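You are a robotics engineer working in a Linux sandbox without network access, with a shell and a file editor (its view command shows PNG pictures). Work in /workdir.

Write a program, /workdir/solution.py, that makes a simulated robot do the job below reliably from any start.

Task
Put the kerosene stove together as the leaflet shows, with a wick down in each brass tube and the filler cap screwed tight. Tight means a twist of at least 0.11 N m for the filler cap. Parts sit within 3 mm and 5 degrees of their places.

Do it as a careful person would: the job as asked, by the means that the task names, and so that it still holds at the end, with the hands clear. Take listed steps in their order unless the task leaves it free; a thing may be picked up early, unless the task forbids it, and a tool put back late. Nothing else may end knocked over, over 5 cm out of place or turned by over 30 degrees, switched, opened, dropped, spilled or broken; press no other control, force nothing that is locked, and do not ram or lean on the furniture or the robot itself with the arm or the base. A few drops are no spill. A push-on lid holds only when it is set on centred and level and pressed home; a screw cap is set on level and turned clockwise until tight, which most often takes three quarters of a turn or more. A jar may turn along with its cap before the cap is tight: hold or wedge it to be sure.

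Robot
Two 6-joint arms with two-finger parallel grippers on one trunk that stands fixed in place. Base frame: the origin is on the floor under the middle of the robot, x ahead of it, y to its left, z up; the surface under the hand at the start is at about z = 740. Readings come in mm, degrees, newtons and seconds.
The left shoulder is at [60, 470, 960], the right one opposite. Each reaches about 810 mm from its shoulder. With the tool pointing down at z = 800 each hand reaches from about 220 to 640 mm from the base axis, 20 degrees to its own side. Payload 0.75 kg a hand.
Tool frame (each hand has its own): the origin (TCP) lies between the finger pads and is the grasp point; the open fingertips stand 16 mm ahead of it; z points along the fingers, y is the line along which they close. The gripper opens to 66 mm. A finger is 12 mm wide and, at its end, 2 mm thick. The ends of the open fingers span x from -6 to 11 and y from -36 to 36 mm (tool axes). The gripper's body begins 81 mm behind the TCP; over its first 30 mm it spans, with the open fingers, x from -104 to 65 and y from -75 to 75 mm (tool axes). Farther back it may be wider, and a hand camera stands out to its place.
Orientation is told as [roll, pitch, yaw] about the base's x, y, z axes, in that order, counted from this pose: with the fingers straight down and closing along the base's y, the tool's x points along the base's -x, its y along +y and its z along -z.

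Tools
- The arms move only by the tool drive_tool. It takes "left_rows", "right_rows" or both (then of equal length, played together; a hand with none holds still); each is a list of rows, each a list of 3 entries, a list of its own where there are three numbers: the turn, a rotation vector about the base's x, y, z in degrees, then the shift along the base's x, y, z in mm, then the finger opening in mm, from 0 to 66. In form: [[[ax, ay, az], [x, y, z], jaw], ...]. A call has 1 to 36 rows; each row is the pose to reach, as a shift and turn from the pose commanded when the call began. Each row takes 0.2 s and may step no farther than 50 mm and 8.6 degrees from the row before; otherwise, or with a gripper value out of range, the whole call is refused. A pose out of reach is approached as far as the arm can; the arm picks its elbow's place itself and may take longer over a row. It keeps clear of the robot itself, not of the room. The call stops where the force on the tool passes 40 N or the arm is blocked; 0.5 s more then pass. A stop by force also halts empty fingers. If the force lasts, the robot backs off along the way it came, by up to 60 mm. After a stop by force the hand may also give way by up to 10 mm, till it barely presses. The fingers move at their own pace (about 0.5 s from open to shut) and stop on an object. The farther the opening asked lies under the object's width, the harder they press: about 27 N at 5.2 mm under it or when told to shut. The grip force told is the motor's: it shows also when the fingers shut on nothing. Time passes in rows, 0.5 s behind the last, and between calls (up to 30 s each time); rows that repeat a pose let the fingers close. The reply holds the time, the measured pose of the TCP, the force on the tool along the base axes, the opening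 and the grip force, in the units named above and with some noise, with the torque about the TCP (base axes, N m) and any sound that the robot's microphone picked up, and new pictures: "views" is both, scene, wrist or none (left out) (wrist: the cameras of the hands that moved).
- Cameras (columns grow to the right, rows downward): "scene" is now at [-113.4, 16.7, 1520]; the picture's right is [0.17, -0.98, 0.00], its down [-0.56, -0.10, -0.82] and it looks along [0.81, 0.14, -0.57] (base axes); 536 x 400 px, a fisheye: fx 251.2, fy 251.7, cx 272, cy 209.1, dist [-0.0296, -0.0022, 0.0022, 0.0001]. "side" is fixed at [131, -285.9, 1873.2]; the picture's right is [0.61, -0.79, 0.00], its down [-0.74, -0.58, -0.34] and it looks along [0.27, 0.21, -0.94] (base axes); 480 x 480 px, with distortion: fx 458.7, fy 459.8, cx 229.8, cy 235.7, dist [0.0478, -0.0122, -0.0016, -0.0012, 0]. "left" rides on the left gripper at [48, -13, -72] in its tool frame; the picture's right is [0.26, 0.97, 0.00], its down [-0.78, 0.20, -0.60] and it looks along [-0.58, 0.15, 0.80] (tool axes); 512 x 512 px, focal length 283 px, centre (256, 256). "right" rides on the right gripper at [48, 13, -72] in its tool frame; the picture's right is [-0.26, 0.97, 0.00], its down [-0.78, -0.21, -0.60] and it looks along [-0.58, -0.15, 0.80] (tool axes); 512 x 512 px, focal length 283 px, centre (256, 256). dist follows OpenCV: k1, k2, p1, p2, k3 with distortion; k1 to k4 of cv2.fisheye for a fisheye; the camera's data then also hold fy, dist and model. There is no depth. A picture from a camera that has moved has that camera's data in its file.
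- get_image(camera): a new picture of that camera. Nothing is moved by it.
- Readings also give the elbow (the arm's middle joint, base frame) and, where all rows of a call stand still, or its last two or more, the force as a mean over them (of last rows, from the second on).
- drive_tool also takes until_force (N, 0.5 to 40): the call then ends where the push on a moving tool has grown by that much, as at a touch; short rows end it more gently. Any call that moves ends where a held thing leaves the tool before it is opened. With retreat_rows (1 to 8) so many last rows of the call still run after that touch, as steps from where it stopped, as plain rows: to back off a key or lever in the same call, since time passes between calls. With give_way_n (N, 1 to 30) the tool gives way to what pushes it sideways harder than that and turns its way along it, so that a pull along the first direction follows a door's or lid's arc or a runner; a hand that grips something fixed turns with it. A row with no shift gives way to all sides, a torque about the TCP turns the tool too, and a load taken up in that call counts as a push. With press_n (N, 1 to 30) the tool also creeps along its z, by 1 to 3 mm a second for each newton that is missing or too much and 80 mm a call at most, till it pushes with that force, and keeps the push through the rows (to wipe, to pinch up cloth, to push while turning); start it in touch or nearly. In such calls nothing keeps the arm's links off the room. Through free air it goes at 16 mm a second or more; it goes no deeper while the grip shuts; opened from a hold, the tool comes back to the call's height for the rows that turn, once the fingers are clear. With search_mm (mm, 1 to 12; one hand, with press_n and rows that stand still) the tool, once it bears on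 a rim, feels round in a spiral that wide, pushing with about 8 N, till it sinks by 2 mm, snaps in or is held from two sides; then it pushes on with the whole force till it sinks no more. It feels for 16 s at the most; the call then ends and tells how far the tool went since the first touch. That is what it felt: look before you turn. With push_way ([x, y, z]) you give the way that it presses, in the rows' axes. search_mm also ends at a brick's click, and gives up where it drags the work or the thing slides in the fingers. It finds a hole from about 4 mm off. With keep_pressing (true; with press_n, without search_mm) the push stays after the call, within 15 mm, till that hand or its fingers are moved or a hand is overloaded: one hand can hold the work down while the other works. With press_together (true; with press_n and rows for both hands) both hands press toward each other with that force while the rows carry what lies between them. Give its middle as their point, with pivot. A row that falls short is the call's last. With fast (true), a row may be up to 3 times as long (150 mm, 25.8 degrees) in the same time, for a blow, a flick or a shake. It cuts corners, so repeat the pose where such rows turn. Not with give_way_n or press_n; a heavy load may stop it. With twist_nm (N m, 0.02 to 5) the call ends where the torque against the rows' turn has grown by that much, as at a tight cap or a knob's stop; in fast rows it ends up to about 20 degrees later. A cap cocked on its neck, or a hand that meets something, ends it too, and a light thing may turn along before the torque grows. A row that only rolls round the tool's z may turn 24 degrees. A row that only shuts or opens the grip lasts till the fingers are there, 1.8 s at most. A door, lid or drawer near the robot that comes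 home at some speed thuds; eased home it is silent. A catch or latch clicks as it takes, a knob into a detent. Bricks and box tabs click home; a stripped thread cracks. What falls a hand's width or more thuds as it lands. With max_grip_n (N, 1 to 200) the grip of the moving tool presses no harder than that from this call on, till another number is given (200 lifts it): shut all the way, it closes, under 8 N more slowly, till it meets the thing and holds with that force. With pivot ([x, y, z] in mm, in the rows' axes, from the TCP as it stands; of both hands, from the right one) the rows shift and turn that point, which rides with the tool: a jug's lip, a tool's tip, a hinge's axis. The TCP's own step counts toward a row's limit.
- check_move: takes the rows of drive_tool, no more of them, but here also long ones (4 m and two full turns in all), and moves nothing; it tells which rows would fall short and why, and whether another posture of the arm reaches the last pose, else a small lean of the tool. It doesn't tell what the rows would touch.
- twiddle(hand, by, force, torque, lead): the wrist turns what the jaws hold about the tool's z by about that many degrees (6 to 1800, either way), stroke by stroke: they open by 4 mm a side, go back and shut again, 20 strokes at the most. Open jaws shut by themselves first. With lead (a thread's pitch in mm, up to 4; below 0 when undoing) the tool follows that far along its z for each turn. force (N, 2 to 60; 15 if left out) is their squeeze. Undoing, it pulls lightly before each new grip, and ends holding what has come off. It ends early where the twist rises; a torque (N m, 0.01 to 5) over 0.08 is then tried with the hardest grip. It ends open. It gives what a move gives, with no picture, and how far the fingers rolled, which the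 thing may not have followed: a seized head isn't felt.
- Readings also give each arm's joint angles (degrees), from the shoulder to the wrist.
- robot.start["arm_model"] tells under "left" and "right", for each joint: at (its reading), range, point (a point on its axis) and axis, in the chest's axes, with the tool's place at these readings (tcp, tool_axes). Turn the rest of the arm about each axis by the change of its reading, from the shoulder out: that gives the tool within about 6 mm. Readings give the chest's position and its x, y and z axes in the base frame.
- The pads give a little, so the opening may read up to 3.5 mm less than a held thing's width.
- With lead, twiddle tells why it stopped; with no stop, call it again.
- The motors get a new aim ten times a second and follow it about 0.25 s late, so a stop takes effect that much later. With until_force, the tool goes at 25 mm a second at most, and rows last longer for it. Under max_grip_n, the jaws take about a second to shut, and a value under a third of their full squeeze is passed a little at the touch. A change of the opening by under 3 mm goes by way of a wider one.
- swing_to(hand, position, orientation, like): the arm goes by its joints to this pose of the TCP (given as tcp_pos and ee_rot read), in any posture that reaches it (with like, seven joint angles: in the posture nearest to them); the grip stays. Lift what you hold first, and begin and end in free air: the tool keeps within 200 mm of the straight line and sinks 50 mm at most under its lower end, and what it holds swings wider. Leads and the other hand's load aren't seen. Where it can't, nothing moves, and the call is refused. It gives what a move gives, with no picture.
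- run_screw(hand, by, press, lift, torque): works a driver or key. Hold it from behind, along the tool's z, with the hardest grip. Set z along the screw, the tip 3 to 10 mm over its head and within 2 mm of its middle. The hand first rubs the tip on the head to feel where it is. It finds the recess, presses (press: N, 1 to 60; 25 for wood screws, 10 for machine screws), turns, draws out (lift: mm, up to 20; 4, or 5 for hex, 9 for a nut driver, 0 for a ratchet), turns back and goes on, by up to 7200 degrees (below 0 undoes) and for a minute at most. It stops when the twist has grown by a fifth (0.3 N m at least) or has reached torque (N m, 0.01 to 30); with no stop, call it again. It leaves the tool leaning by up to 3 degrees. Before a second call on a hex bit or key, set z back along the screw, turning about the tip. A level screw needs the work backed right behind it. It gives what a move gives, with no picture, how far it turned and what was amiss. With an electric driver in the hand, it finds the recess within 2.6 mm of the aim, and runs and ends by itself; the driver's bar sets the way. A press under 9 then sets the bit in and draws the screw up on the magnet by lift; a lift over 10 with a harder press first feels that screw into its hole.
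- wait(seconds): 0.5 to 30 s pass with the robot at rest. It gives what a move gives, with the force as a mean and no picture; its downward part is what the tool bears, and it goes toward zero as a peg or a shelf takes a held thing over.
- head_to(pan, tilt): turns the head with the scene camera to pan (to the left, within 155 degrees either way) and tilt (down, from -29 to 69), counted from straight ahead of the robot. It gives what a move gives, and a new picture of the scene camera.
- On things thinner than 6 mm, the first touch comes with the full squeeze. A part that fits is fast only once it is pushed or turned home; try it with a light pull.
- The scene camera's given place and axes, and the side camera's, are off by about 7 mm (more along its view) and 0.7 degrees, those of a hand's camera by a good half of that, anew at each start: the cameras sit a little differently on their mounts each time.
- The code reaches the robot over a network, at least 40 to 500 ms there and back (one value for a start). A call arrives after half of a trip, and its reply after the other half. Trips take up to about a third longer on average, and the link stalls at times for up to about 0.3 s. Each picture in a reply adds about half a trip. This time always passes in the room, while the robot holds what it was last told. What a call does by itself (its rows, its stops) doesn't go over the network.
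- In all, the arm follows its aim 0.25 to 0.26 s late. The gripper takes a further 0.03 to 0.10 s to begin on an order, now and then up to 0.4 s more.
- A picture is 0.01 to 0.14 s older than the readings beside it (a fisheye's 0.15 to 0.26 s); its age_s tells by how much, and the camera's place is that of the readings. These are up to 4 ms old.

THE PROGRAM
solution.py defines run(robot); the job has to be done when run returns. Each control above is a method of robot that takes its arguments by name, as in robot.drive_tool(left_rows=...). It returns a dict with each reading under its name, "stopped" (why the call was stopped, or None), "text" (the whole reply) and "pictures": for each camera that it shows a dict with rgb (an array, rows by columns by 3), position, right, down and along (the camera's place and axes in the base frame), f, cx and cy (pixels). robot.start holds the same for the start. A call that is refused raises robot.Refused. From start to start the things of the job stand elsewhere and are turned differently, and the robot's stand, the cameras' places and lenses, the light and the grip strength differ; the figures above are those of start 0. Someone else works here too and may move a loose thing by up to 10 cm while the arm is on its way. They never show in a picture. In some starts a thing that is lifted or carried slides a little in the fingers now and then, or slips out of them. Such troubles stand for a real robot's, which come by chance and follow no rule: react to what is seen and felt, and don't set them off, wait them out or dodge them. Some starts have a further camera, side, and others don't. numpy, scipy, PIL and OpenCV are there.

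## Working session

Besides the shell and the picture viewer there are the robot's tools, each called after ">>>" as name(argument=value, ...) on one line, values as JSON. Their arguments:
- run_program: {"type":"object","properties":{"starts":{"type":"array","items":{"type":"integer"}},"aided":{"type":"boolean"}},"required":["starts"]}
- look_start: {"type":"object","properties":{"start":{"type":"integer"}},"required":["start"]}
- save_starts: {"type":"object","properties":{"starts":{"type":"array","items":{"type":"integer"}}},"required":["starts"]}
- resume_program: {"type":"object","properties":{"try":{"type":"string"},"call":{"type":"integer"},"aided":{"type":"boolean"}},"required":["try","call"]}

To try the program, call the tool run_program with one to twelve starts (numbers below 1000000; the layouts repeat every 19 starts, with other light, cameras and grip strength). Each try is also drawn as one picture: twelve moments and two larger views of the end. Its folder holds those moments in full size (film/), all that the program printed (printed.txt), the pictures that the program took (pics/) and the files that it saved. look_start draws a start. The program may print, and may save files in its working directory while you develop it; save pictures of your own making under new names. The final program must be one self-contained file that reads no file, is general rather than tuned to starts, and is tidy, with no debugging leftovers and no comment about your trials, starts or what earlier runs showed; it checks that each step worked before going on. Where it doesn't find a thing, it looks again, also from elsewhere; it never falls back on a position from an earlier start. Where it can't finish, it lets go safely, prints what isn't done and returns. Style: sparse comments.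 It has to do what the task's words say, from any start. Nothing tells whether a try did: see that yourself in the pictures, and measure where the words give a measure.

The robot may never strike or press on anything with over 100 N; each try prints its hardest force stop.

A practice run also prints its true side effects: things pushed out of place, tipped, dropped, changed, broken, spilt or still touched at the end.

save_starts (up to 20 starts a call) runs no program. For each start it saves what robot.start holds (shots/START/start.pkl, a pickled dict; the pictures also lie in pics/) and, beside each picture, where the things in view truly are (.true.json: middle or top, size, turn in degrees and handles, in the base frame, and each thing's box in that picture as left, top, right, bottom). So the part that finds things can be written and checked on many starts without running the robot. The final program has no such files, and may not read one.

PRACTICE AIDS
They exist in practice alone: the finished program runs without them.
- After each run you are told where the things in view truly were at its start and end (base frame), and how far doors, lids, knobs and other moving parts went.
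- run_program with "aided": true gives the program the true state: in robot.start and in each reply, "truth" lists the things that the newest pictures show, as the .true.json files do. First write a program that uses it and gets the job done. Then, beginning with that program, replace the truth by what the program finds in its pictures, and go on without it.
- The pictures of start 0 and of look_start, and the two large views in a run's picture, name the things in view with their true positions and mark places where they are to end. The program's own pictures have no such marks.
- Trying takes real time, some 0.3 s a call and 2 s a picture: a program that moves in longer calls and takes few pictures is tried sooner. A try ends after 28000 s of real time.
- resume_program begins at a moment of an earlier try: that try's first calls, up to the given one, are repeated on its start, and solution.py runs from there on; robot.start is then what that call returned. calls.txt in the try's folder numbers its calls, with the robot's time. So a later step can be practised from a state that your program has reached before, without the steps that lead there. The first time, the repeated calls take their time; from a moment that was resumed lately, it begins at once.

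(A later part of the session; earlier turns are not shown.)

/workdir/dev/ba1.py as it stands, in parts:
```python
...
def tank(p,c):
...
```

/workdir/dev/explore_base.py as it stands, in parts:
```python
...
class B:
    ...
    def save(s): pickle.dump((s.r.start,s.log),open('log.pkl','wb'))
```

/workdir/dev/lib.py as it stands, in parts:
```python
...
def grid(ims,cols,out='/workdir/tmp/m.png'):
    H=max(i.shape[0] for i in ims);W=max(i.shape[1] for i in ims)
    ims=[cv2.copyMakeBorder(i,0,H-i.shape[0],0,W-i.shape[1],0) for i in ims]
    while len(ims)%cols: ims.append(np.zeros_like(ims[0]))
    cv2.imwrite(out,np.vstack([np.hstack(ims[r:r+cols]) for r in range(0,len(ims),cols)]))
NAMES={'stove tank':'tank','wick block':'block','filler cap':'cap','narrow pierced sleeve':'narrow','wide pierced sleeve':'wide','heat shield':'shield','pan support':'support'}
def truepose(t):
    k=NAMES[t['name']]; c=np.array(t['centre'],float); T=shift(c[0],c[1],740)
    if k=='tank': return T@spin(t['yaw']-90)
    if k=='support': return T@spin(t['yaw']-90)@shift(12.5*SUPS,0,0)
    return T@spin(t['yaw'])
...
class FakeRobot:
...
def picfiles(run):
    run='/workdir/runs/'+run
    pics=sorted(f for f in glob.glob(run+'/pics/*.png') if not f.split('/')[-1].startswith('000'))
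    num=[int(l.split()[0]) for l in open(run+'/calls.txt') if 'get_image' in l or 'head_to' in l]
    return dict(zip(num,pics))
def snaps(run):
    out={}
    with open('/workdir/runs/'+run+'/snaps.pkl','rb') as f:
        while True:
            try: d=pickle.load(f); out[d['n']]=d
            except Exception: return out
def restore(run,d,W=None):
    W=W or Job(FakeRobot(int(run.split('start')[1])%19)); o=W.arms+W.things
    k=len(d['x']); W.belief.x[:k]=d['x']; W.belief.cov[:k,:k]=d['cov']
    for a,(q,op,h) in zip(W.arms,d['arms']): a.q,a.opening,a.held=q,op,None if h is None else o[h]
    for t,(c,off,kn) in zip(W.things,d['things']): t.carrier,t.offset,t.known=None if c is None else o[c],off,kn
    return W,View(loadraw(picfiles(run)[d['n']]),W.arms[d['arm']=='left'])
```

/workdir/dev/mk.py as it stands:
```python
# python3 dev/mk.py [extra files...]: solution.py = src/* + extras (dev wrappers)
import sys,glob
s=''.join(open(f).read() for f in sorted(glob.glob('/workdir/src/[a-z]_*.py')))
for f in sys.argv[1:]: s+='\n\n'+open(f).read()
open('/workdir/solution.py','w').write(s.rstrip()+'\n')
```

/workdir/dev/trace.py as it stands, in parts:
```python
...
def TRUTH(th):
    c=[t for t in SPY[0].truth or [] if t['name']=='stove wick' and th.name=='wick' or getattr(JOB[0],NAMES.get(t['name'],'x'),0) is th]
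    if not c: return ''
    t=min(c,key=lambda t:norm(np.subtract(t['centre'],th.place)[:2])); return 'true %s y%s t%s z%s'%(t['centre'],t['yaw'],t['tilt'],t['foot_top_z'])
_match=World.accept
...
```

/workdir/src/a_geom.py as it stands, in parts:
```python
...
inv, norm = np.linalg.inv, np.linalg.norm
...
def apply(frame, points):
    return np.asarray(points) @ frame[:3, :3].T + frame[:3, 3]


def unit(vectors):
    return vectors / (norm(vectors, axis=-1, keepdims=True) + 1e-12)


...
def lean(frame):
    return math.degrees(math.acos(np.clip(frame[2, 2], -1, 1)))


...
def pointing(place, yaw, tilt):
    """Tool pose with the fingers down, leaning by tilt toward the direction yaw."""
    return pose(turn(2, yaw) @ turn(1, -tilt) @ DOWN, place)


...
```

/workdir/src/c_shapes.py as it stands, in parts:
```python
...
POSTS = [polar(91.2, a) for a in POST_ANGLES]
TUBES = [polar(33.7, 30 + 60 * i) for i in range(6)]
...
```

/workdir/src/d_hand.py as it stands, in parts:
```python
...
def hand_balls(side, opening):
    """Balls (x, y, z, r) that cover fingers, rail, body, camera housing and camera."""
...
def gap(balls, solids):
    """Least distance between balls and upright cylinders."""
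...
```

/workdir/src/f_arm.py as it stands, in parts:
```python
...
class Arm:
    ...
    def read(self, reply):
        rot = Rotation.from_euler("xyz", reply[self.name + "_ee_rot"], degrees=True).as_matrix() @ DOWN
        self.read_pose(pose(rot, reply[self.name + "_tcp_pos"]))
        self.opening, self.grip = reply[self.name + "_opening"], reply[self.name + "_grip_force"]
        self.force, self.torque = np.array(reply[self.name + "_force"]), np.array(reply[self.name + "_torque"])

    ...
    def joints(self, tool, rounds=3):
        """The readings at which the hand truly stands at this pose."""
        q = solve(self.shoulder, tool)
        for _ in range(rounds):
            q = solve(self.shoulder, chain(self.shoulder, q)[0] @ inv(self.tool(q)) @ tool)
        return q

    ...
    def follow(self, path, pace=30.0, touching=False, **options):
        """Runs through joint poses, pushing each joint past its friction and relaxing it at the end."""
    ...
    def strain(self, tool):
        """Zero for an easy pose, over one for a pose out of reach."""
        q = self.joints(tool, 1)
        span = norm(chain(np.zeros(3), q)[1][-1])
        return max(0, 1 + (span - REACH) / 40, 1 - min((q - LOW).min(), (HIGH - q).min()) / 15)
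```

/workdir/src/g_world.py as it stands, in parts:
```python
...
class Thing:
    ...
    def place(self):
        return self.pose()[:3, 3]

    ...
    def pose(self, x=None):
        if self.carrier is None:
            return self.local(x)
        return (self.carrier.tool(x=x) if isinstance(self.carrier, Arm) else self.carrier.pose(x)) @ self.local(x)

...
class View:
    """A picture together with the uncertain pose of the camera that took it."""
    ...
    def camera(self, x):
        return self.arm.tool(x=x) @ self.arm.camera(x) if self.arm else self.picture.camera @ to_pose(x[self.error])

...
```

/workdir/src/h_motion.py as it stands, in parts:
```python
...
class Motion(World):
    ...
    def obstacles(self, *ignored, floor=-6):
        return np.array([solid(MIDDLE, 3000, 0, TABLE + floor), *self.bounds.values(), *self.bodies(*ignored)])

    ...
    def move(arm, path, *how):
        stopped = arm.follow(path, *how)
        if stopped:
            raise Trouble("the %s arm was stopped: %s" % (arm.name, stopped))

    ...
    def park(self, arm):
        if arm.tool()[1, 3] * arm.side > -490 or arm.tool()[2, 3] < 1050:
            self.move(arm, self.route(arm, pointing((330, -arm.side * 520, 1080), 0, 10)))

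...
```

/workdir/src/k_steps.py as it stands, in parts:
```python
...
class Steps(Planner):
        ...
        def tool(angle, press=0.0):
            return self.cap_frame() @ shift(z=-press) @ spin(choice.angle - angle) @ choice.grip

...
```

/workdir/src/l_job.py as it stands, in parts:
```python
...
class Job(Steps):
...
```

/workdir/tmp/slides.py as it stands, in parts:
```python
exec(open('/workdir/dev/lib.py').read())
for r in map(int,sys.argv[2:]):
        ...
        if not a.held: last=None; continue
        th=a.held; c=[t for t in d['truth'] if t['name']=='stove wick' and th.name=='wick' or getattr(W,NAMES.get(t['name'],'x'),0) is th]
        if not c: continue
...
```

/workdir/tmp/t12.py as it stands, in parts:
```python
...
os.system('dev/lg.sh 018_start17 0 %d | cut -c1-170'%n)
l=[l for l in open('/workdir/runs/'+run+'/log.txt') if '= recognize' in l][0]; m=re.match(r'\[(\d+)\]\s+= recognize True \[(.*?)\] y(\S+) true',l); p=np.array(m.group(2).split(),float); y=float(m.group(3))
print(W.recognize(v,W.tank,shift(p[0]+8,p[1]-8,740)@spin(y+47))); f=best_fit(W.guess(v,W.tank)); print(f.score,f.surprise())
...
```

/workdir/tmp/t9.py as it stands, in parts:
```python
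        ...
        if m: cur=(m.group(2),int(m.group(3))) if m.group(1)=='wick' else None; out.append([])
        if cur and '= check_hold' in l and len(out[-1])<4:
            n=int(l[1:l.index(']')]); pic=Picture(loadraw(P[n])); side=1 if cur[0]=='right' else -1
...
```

View /workdir/tmp/m.png

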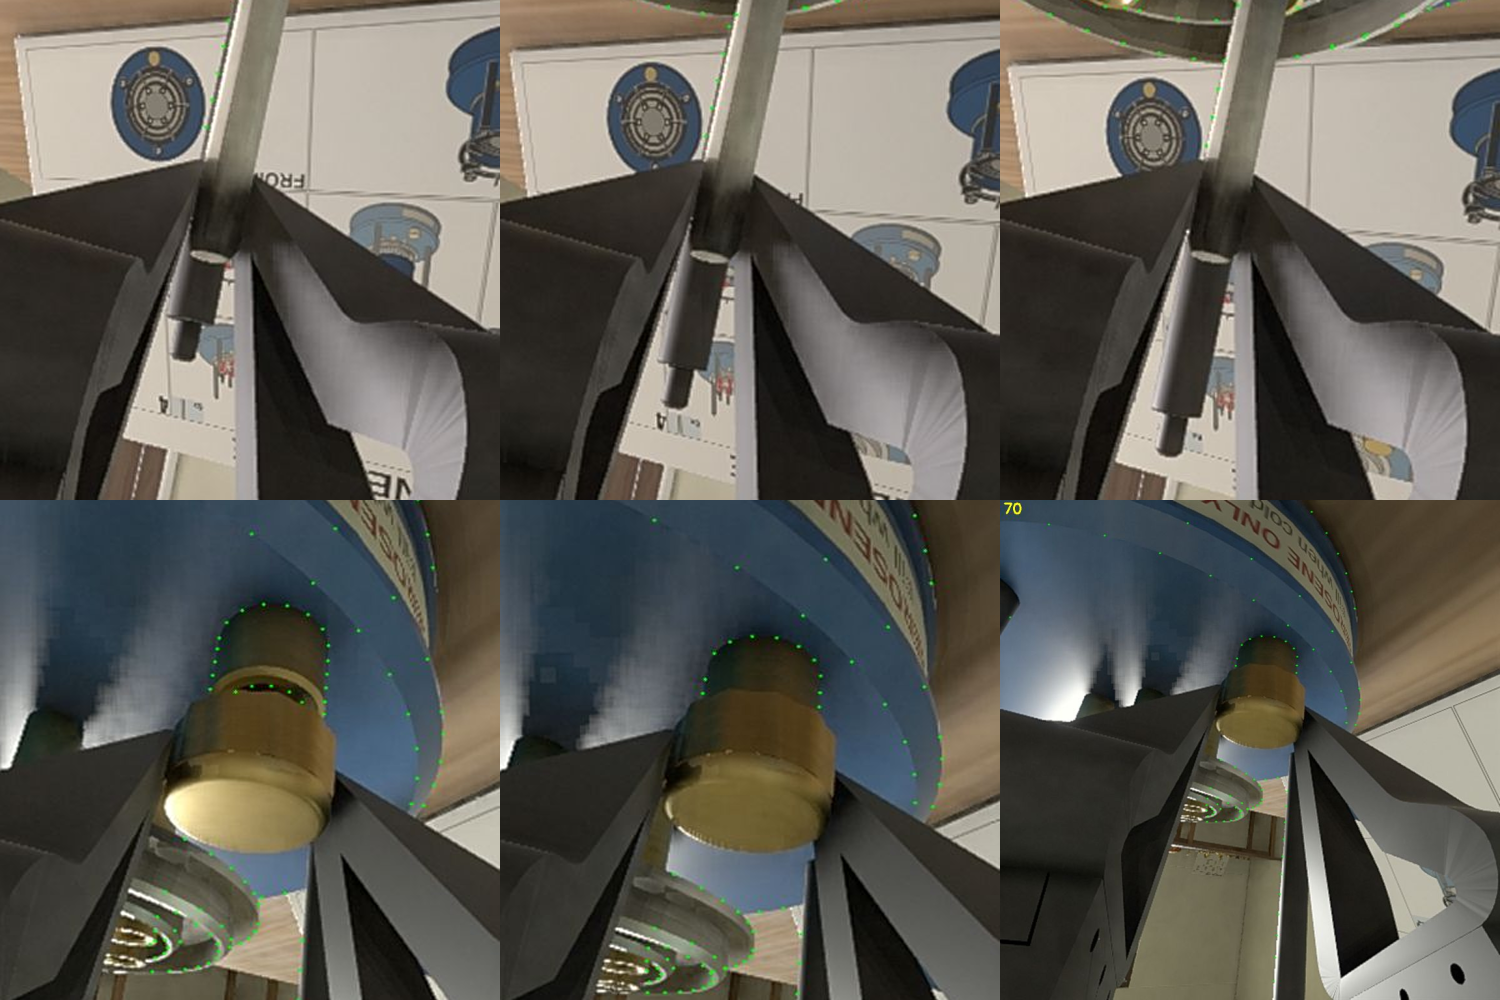

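```bash
cd /workdir && cat > tmp/t13.py <<'E'
exec(open('/workdir/dev/lib.py').read())
for r in (9,12,26,18,23,24,29):
    run='019_start%d'%r; S=snaps(run); L=open('/workdir/runs/'+run+'/log.txt').read().split('\n')
    for i,l in enumerate(L):
        if 'TROUBLE in set_in the wick does not go' in l:
            n=int(l[1:l.index(']')]); W,v=restore(run,S[n]); a=v.arm; balls=hand_balls(a.side,a.opening); sol=W.obstacles(); T=a.tool()
            B=np.c_[apply(T,balls[:,:3]),balls[:,3]]; g=[gap(B[k:k+1],sol) for k in range(len(B))]; k=int(np.argmin(g)); j=int(np.argmin([gap(B[k:k+1],sol[j:j+1]) for j in range(len(sol))]))
            d=S[n]; t=[t for t in d['truth'] if t['name']=='stove tank'][0]; w=max((t for t in d['truth'] if t['name']=='stove wick'),key=lambda t:t['centre'][2]); p=apply(inv(truepose(t)),w['centre']); tube=min(TUBES,key=lambda u:norm(u[:2]-p[:2]))
            e=apply(inv(T[:,:])@truepose(t),[tube,p*(1,1,0)]); hx=unit(-T[:3,0]*(1,1,0)); dd=truepose(t)[:3,:3]@(p-tube)
            print(r,n,a.name[0],'gap %.1f'%g[k],balls[k],'r%.0f top%.0f'%(sol[j][2],sol[j][4]-740),'| foot',w['foot_top_z'][0]-740,'tilt',w['tilt'],'off fwd %.1f side %.1f'%(dd@hx,np.cross(hx,dd)[2]),'F',re.search(r'F(\[.*?\])',L[i-1]).group(1))
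E
python3 tmp/t13.py
```

```text
9 276 l gap 11.5 [  0. -71. -82.   4.] r4 top201 | foot 102.0 tilt 2 off fwd 3.8 side 1.3 F [-1.9  2.1 10.3]
9 293 l gap 19.3 [  1.27 -32.15 -42.     0.5 ] r7 top190 | foot 101.0 tilt 3 off fwd 2.5 side 0.9 F [-5.1  4.8  8.2]
9 370 r gap 15.7 [  17.    56.8 -106.     4. ] r4 top201 | foot 103.0 tilt 3 off fwd 5.4 side 2.0 F [-4.5 -2.7 11.7]
9 383 r gap 12.7 [  0.  71. -82.   4.] r4 top201 | foot 103.0 tilt 3 off fwd 5.6 side 0.8 F [-6.  -4.  15.1]
9 393 r gap 12.3 [  0.  71. -82.   4.] r4 top201 | foot 103.0 tilt 3 off fwd 5.9 side 1.7 F [-2.3 -2.2 11.3]
9 410 r gap 12.1 [  0.  71. -82.   4.] r4 top201 | foot 103.0 tilt 3 off fwd 6.6 side 0.5 F [-3.6 -3.9 12.6]
9 421 r gap 12.8 [  0.  71. -82.   4.] r4 top201 | foot 103.0 tilt 3 off fwd 6.6 side 0.5 F [-2.5 -2.8 10.6]
9 433 r gap 12.4 [  0.  71. -82.   4.] r4 top201 | foot 103.0 tilt 3 off fwd 5.6 side 0.7 F [-1.6 -2.7 12.4]
12 333 l gap 24.6 [ 17.   28.4 -82.    4. ] r4 top201 | foot 103.0 tilt 3 off fwd 5.6 side -0.6 F [-1.7  1.8 10.5]
12 351 l gap 24.8 [-20.09 -32.2  -42.     0.5 ] r7 top190 | foot 103.0 tilt 5 off fwd 6.8 side -1.3 F [-3.5  3.9 10.2]
12 365 l gap 24.5 [10.   6.7 15.   0.5] r5 top126 | foot 103.0 tilt 4 off fwd 5.6 side 1.8 F [-4.   4.1  8.9]
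12 384 l gap 20.6 [  17.    56.8 -106.     4. ] r4 top201 | foot 103.0 tilt 4 off fwd 6.9 side 0.1 F [-3.7  4.8  8.7]
12 401 l gap 17.7 [  0.  71. -82.   4.] r4 top201 | foot 101.0 tilt 2 off fwd 1.7 side -2.2 F [-4.7  4.5  8.2]
12 417 l gap 19.0 [  0.  71. -82.   4.] r4 top201 | foot 102.0 tilt 7 off fwd 3.6 side -1.5 F [-2.9  4.1  7.6]
12 434 l gap 18.0 [  0.  71. -82.   4.] r4 top201 | foot 102.0 tilt 7 off fwd 4.6 side -1.2 F [-1.7  3.2  7.8]
12 451 l gap 20.0 [  0.  71. -82.   4.] r4 top201 | foot 102.0 tilt 9 off fwd 6.2 side -2.6 F [-2.8  3.7 10.3]
26 236 l gap 12.0 [  17.    28.4 -106.     4. ] r4 top201 | foot 100.0 tilt 0 off fwd 1.5 side -0.2 F [-1.7  2.1  9.7]
26 281 l gap 11.5 [  17.    28.4 -106.     4. ] r4 top201 | foot 98.0 tilt 0 off fwd 1.5 side -0.2 F [0.  0.5 8.2]
26 321 l gap 11.1 [  17.    28.4 -106.     4. ] r4 top201 | foot 99.0 tilt 0 off fwd 1.5 side -0.2 F [ 0.2 -1.3  7.6]
26 368 l gap 11.9 [ 17.   28.4 -82.    4. ] r4 top201 | foot 98.0 tilt 1 off fwd 0.9 side 0.6 F [-3.3  3.6  8.2]
26 384 l gap 11.6 [  17.    28.4 -106.     4. ] r4 top201 | foot 97.0 tilt 1 off fwd 0.9 side 0.6 F [-0.1  0.3  5.6]
26 399 l gap 12.0 [  17.    28.4 -106.     4. ] r4 top201 | foot 97.0 tilt 1 off fwd 0.9 side 0.6 F [-2.2  3.   5.2]
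26 471 l gap 17.2 [   0.    0. -125.   38.] r4 top201 | foot 100.0 tilt 2 off fwd 1.7 side 0.7 F [-3.2  2.6  7.9]
26 486 l gap 15.1 [   0.    0. -125.   38.] r4 top201 | foot 98.0 tilt 2 off fwd 0.3 side 0.5 F [ 2.1 -0.3  1.8]
18 271 l gap 11.4 [  17.    28.4 -106.     4. ] r4 top201 | foot 98.0 tilt 1 off fwd 0.5 side -0.4 F [-2.   1.   4.2]
18 288 l gap 10.6 [  17.    28.4 -106.     4. ] r4 top201 | foot 97.0 tilt 1 off fwd 1.9 side -0.0 F [-0.8  0.9  8. ]
18 302 l gap 11.0 [ 17.   28.4 -82.    4. ] r4 top201 | foot 106.0 tilt 4 off fwd 5.5 side 0.2 F [-2.6  0.5  9.8]
18 434 l gap 11.3 [ 17.   28.4 -82.    4. ] r4 top201 | foot 98.0 tilt 0 off fwd -1.3 side 0.3 F [-3.8  3.   3. ]
18 453 l gap 11.4 [  17.    28.4 -106.     4. ] r4 top201 | foot 97.0 tilt 0 off fwd 1.8 side 0.8 F [ 2.4 -1.3  7. ]
23 283 l gap 15.6 [ 56. -15. -82.  15.] r7 top190 | foot 102.0 tilt 1 off fwd 3.3 side -1.4 F [-1.9  0.6  9.8]
24 397 l gap 22.3 [ 0.    6.55 15.    0.5 ] r5 top126 | foot 100.0 tilt 2 off fwd 1.6 side 0.5 F [-3.2  3.3  7. ]
29 254 r gap 25.8 [ 56.  15. -82.  15.] r7 top190 | foot 101.0 tilt 2 off fwd 2.5 side -0.8 F [-3.1 -3.   9.2]
```

```bash
cd /workdir && cat > tmp/t14.py <<'E'
exec(open('/workdir/dev/lib.py').read())
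# post tops in the tool frame at every final wick pose
for r in (3,6,9,12,15,18,20,21,23,24,26,29):
    run='019_start%d'%r; S=snaps(run); L=open('/workdir/runs/'+run+'/log.txt').read().split('\n'); W=Job(FakeRobot(r%19))
    for i,l in enumerate(L):
        if '= check_hold' in l and ('jaw 20' in L[i+1] or 'TROUBLE in set_in the wick does not go' in L[i+1]):
            n=int(l[1:l.index(']')]); W,v=restore(run,S[n],W); a=v.arm; T=inv(a.tool())@W.tank.pose()
            for P in POSTS:
                p=apply(T,P+(0,0,201))
                if -190<p[2]<-60 and abs(p[1])<90 and 0<p[0]<62: print(r,n,a.name[0],'t%.0f'%(180-lean(a.tool())),'pin top',p*(1,a.side,1),'foot %.1f'%(a.held.place[2]-740),re.search(r'F(\[.*?\])',l).group(1),'BLOCKED' if 'TROU' in L[i+1] else '')
E
python3 tmp/t14.py; ls runs/019_start26/film | head -20
```

```text
3 246 r t35 pin top [  59.88  -45.8  -109.06] foot 91.5 [-2.1 -1.   0.3] 
3 282 r t35 pin top [  55.53  -58.27 -106.91] foot 89.1 [-2.6 -2.6  0.2] 
3 346 r t25 pin top [ 44.31 -63.46 -81.83] foot 90.8 [ 0.2 -0.8  1.8] 
3 379 r t15 pin top [ 46.99 -16.53 -72.1 ] foot 89.4 [ 1.7  0.9 -0.5] 
3 411 r t15 pin top [ 43.66 -27.25 -69.59] foot 89.5 [-1.7 -0.5  0.6] 
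6 246 r t15 pin top [ 44.54 -26.6  -69.31] foot 89.9 [0.8 1.5 1.6] 
6 305 r t15 pin top [ 58.89 -63.43 -71.88] foot 90.3 [2.3 0.3 0.8] 
6 339 r t26 pin top [ 59.54 -81.78 -89.24] foot 92.0 [0.2 0.9 0.9] 
6 339 r t26 pin top [ 35.19  73.87 -77.68] foot 92.0 [0.2 0.9 0.9] 
6 372 r t25 pin top [  1.58 -58.41 -62.32] foot 90.7 [ 0.3 -0.1  0.7] 
9 242 r t35 pin top [ 36.74 -48.68 -92.1 ] foot 90.0 [-0.6 -0.1  0.4] 
9 276 l t49 pin top [  0.14  83.95 -68.52] foot 103.8 [-1.9  2.1 10.3] BLOCKED
9 370 r t49 pin top [  39.13   55.02 -109.87] foot 105.7 [-4.5 -2.7 11.7] BLOCKED
9 393 r t49 pin top [  0.47  82.58 -66.49] foot 106.0 [-2.3 -2.2 11.3] BLOCKED
9 410 r t49 pin top [  1.04  83.04 -67.19] foot 106.0 [-3.6 -3.9 12.6] BLOCKED
9 421 r t49 pin top [  0.9   83.76 -66.76] foot 106.1 [-2.5 -2.8 10.6] BLOCKED
12 298 l t26 pin top [ 34.77 -16.47 -78.44] foot 89.2 [0.5 0.6 0.9] 
12 333 l t41 pin top [ 46.28 -34.9  -93.66] foot 105.8 [-1.7  1.8 10.5] BLOCKED
12 351 l t46 pin top [  49.63  -59.98 -107.68] foot 108.0 [-3.5  3.9 10.2] BLOCKED
12 365 l t46 pin top [  48.31  -57.68 -107.21] foot 106.4 [-4.   4.1  8.9] BLOCKED
12 384 l t48 pin top [  44.06  -58.48 -109.04] foot 105.8 [-3.7  4.8  8.7] BLOCKED
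12 401 l t48 pin top [  2.06 -87.4  -63.56] foot 103.7 [-4.7  4.5  8.2] BLOCKED
15 238 l t25 pin top [ 30.45  26.65 -73.54] foot 91.0 [-1.9  2.2  0.7] 
15 305 l t25 pin top [ 36.79  -5.5  -76.14] foot 91.4 [0.3 0.8 0.6] 
15 340 r t25 pin top [  1.97 -58.16 -61.01] foot 89.6 [-1.4 -1.2 -0.2] 
15 370 l t35 pin top [ 42.41 -32.7  -96.62] foot 91.2 [-1.5  2.6  0.5] 
18 271 l t45 pin top [ 29.21 -33.81 -96.6 ] foot 99.1 [-2.   1.   4.2] BLOCKED
18 288 l t46 pin top [ 29.69 -34.17 -98.49] foot 98.1 [-0.8  0.9  8. ] BLOCKED
18 302 l t50 pin top [ 29.22 -33.8  -95.28] foot 107.9 [-2.6  0.5  9.8] BLOCKED
18 370 l t45 pin top [  47.03  -25.15 -118.24] foot 95.7 [-0.1 -0.3  0.4] 
18 402 l t45 pin top [  35.45  -56.84 -112.97] foot 90.9 [-3.2  4.7  1. ] 
18 434 l t45 pin top [ 29.34 -33.32 -95.69] foot 97.0 [-3.8  3.   3. ] BLOCKED
18 453 l t45 pin top [ 29.39 -32.98 -96.7 ] foot 96.4 [ 2.4 -1.3  7. ] BLOCKED
18 473 l t45 pin top [ 29.52 -32.85 -96.29] foot 96.5 [-1.   3.   3.4] 
20 276 r t35 pin top [ 36.97 -48.23 -93.93] foot 90.7 [0.5 1.4 0.7] 
20 351 r t35 pin top [ 34.24  89.38 -92.24] foot 89.7 [1.8 0.3 1. ] 
20 451 r t25 pin top [  1.44 -58.79 -61.8 ] foot 90.0 [ 0.6 -1.   0.5] 
21 209 l t45 pin top [  39.31   45.25 -116.87] foot 90.1 [0.5 0.3 1.3] 
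21 245 l t26 pin top [  2.73  59.13 -61.06] foot 90.4 [-3.   3.4  0.3] 
21 284 l t45 pin top [  35.41   57.39 -113.97] foot 91.3 [0.1 0.7 1.5] 
21 319 l t36 pin top [ 37.49  50.34 -93.5 ] foot 90.0 [-0.7  1.1  0.6] 
21 359 l t36 pin top [ 44.59 -33.71 -96.02] foot 93.6 [ 0.6 -0.5  0.8] 
21 392 l t25 pin top [ 34.13  -5.19 -80.31] foot 88.6 [0.1 0.5 0.6] 
23 296 l t38 pin top [  61.08  -18.17 -117.83] foot 91.1 [-1.5  1.7  1.5] 
23 361 l t15 pin top [ 46.7  -16.51 -71.23] foot 89.8 [-1.5  1.6  1.5] 
23 430 l t25 pin top [ 54.07  48.86 -86.68] foot 89.6 [-1.5  1.9 -0.3] 
23 458 l t15 pin top [ 48.83 -16.88 -71.06] foot 91.6 [-0.5  0.5  0.7] 
24 225 r t48 pin top [  35.42  -62.97 -111.36] foot 91.7 [1.2 0.6 0.9] 
24 263 r t35 pin top [  61.34  -36.8  -111.33] foot 90.9 [-1.  -0.1  0.2] 
24 364 l t46 pin top [  43.19  -38.32 -117.46] foot 93.5 [-0.1  0.3  1.2] 
24 397 l t36 pin top [ 46.52 -33.83 -92.71] foot 102.1 [-3.2  3.3  7. ] BLOCKED
24 412 l t39 pin top [  34.64  -34.45 -100.41] foot 91.8 [0.9 0.3 1.2] 
26 236 l t46 pin top [ 30.25 -32.23 -96.7 ] foot 100.5 [-1.7  2.1  9.7] BLOCKED
26 281 l t46 pin top [ 30.14 -33.18 -97.46] foot 99.3 [0.  0.5 8.2] BLOCKED
26 321 l t46 pin top [ 29.83 -32.83 -97.73] foot 99.5 [ 0.2 -1.3  7.6] BLOCKED
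26 334 l t45 pin top [  36.34  -56.83 -112.63] foot 93.1 [ 0.9 -1.3  1.6] 
26 368 l t46 pin top [ 30.07 -32.63 -96.18] foot 98.7 [-3.3  3.6  8.2] BLOCKED
26 384 l t46 pin top [ 29.99 -33.44 -97.17] foot 98.4 [-0.1  0.3  5.6] BLOCKED
26 399 l t46 pin top [ 30.27 -32.18 -96.75] foot 98.7 [-2.2  3.   5.2] BLOCKED
26 411 l t45 pin top [  29.54  -32.87 -100.04] foot 94.3 [0.3 2.3 0.4] 
26 471 l t46 pin top [  51.48  -24.42 -116.39] foot 101.4 [-3.2  2.6  7.9] BLOCKED
26 486 l t45 pin top [  49.06  -24.66 -116.55] foot 96.8 [ 2.1 -0.3  1.8] BLOCKED
29 272 r t35 pin top [  57.54  -56.13 -106.47] foot 90.2 [0.  0.8 1.3] 
29 338 r t25 pin top [ 61.61 -17.05 -93.27] foot 89.1 [ 0.3 -0.9  0.4] 
00_0s.png
01_48s.png
02_87s.png
03_130s.png
04_195s.png
05_280s.png
06_352s.png
07_492s.png
08_689s.png
09_902s.png
10_1001s.png
11_1170s.png
```

```bash
cd /workdir && ls runs/019_start26 | grep -v "^v" ; python3 - <<'E'
import cv2,glob
for r in (26,18):
  for f in sorted(glob.glob('/workdir/runs/019_start%d/film/*'%r)): print(r,f.split('/')[-1],cv2.imread(f).shape,end='; ')
E
grep -n "" runs/019_start26/calls.txt | sed -n '236p;281p;321p;368p;384p;399p;471p' | cut -c1-100;  grep -n "" runs/019_start18/calls.txt | sed -n '271p;288p;434p;453p' | cut -c1-100
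```

```text
calls.txt
film
film.png
log.txt
pics
printed.txt
snaps.pkl
solution.py
26 00_0s.png (400, 640, 3); 26 01_48s.png (400, 640, 3); 26 02_87s.png (400, 640, 3); 26 03_130s.png (400, 640, 3); 26 04_195s.png (400, 640, 3); 26 05_280s.png (400, 640, 3); 26 06_352s.png (400, 640, 3); 26 07_492s.png (400, 640, 3); 26 08_689s.png (400, 640, 3); 26 09_902s.png (400, 640, 3); 26 10_1001s.png (400, 640, 3); 26 11_1170s.png (400, 640, 3); 18 00_0s.png (400, 640, 3); 18 01_49s.png (400, 640, 3); 18 02_116s.png (400, 640, 3); 18 03_182s.png (400, 640, 3); 18 04_259s.png (400, 640, 3); 18 05_420s.png (400, 640, 3); 18 06_582s.png (400, 640, 3); 18 07_906s.png (400, 640, 3); 18 08_1058s.png (400, 640, 3); 18 09_1238s.png (400, 640, 3); 18 10_1531s.png (400, 640, 3); 18 11_1714s.png (400, 640, 3); 236:236 634.2 s get_image
281:281 725.3 s get_image
321:321 804.1 s get_image
368:368 895.8 s get_image
384:384 924.6 s get_image
399:399 952.9 s get_image
471:471 1094.4 s get_image
271:271 700.2 s get_image
288:288 730.7 s get_image
434:434 1044.9 s get_image
453:453 1079.2 s get_image
```

View /workdir/runs/019_start26/film/08_689s.png

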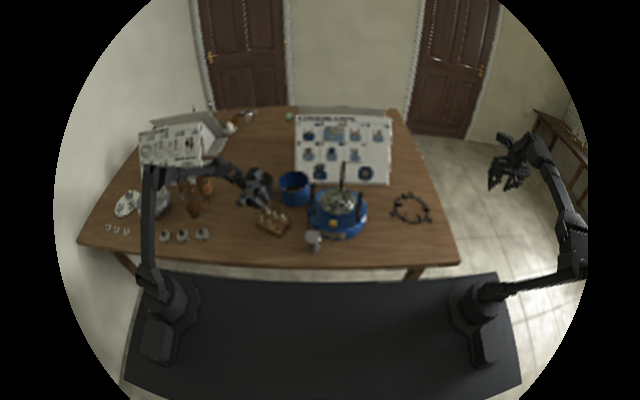

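```bash
cd /workdir && cat > dev/p5.py <<'E'
def run(robot):
    W=Job(robot); R,L=W.arms
    for a in W.arms: W.move(a,[a.joints(pointing((*a.tool()[:2,3],1060),0,10))])
    for a in W.arms: W.park(a)
    k=0
    for yaw,tilt in((-20,0),(70,0),(25,0),(-65,0),(-110,0),(100,40)):
        T=pointing((380,130,960),yaw,tilt); print(yaw,L.strain(T))
        if L.strain(T)>1.1: continue
        L.jaw=8; L.follow([L.joints(T)])
        C=pointing((380,-40,1040),90,55); R.follow([R.joints(C)])
        d=robot.get_image(camera='right')['pictures']['right']; v=View(d,R)
        im=cv2.resize((255*(np.asarray(d['rgb'])[:,:,::-1]/255)**.5).astype(np.uint8),None,fx=2,fy=2,interpolation=cv2.INTER_CUBIC); cv2.imwrite('raw%d.png'%k,im)
        F=inv(v.camera(W.belief.x))@L.tool(); np.save('F%d.npy'%k,F); k+=1
E
python3 dev/mk.py dev/p5.py
```

```text
(no output)
```

>>> run_program(starts=[11])

```text
start 11: the program ran to its end; ended at 48 s after 19 calls; force stops 0; side effects: none; picture: runs/020_start11/film.png
truly, at the start (base frame, mm): stove tank middle [497.0, 29.0, 841.0], turned -83.0 degrees; stove wick middle [299.0, 315.0, 774.0], turned -109.0 degrees; stove wick middle [288.0, 281.0, 774.0], turned -109.0 degrees; stove wick middle [276.0, 247.0, 774.0], turned -109.0 degrees; stove wick middle [337.0, 302.0, 774.0], turned -109.0 degrees; stove wick middle [325.0, 268.0, 774.0], turned -109.0 degrees; stove wick middle [314.0, 234.0, 774.0], turned -109.0 degrees; narrow pierced sleeve middle [301.0, -115.0, 776.0], turned -28.0 degrees; wide pierced sleeve middle [365.0, 474.0, 778.0], turned -72.0 degrees; heat shield middle [502.0, 270.0, 786.0], turned 72.0 degrees; pan support middle [398.0, -280.0, 751.0], turned 1.0 degrees; filler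 cap middle [293.0, 57.0, 748.0], turned 42.0 degrees; wick block middle [307.0, 274.0, 753.0], turned -109.0 degrees; leaflet middle [739.0, 20.0, 873.0], turned -90.0 degrees
truly, at the end (base frame, mm): stove tank middle [497.0, 29.0, 841.0], turned -83.0 degrees; stove wick middle [299.0, 315.0, 774.0], turned -109.0 degrees; stove wick middle [288.0, 281.0, 774.0], turned -109.0 degrees; stove wick middle [276.0, 247.0, 774.0], turned -109.0 degrees; stove wick middle [337.0, 302.0, 774.0], turned -109.0 degrees; stove wick middle [325.0, 268.0, 774.0], turned -109.0 degrees; stove wick middle [314.0, 234.0, 774.0], turned -109.0 degrees; narrow pierced sleeve middle [301.0, -115.0, 776.0], turned -28.0 degrees; wide pierced sleeve middle [365.0, 474.0, 778.0], turned -72.0 degrees; heat shield middle [502.0, 270.0, 786.0], turned 72.0 degrees; pan support middle [398.0, -280.0, 751.0], turned 1.0 degrees; filler cap middle [293.0, 57.0, 748.0], turned 42.0 degrees; wick block middle [307.0, 274.0, 753.0], turned -109.0 degrees; leaflet middle [739.0, 20.0, 873.0], turned -90.0 degrees
-20 0
70 0
25 0
-65 0
-110 0
100 1.6366159893239662
```

```bash
cd /workdir && cat > tmp/t15.py <<'E'
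exec(open('/workdir/dev/lib.py').read())
ims=[]
for k in range(5):
    im=cv2.imread('/workdir/runs/020_start11/raw%d.png'%k); F=np.load('/workdir/runs/020_start11/F%d.npy'%k)
    B=hand_balls(-1,8); P=apply(F,B[:,:3]); u=(P[:,:2]/P[:,2:]*283+256)*2
    for p,b,q in zip(u,B,P): cv2.circle(im,tuple(int(x) for x in p),max(1,int(b[3]*566/q[2])),(0,255,0),1)
    for c in((26,33,-97),(46,24,-116)):
        q=apply(F,c); cv2.circle(im,tuple(int(x) for x in (q[:2]/q[2]*283+256)*2),5,(0,0,255),-1)
    c=u.mean(0).astype(int); ims.append(cv2.rotate(im[100:1024,200:824],cv2.ROTATE_180))
grid([cv2.resize(i,None,fx=.8,fy=.8) for i in ims],3)
E
python3 tmp/t15.py
```

```text
(no output)
```

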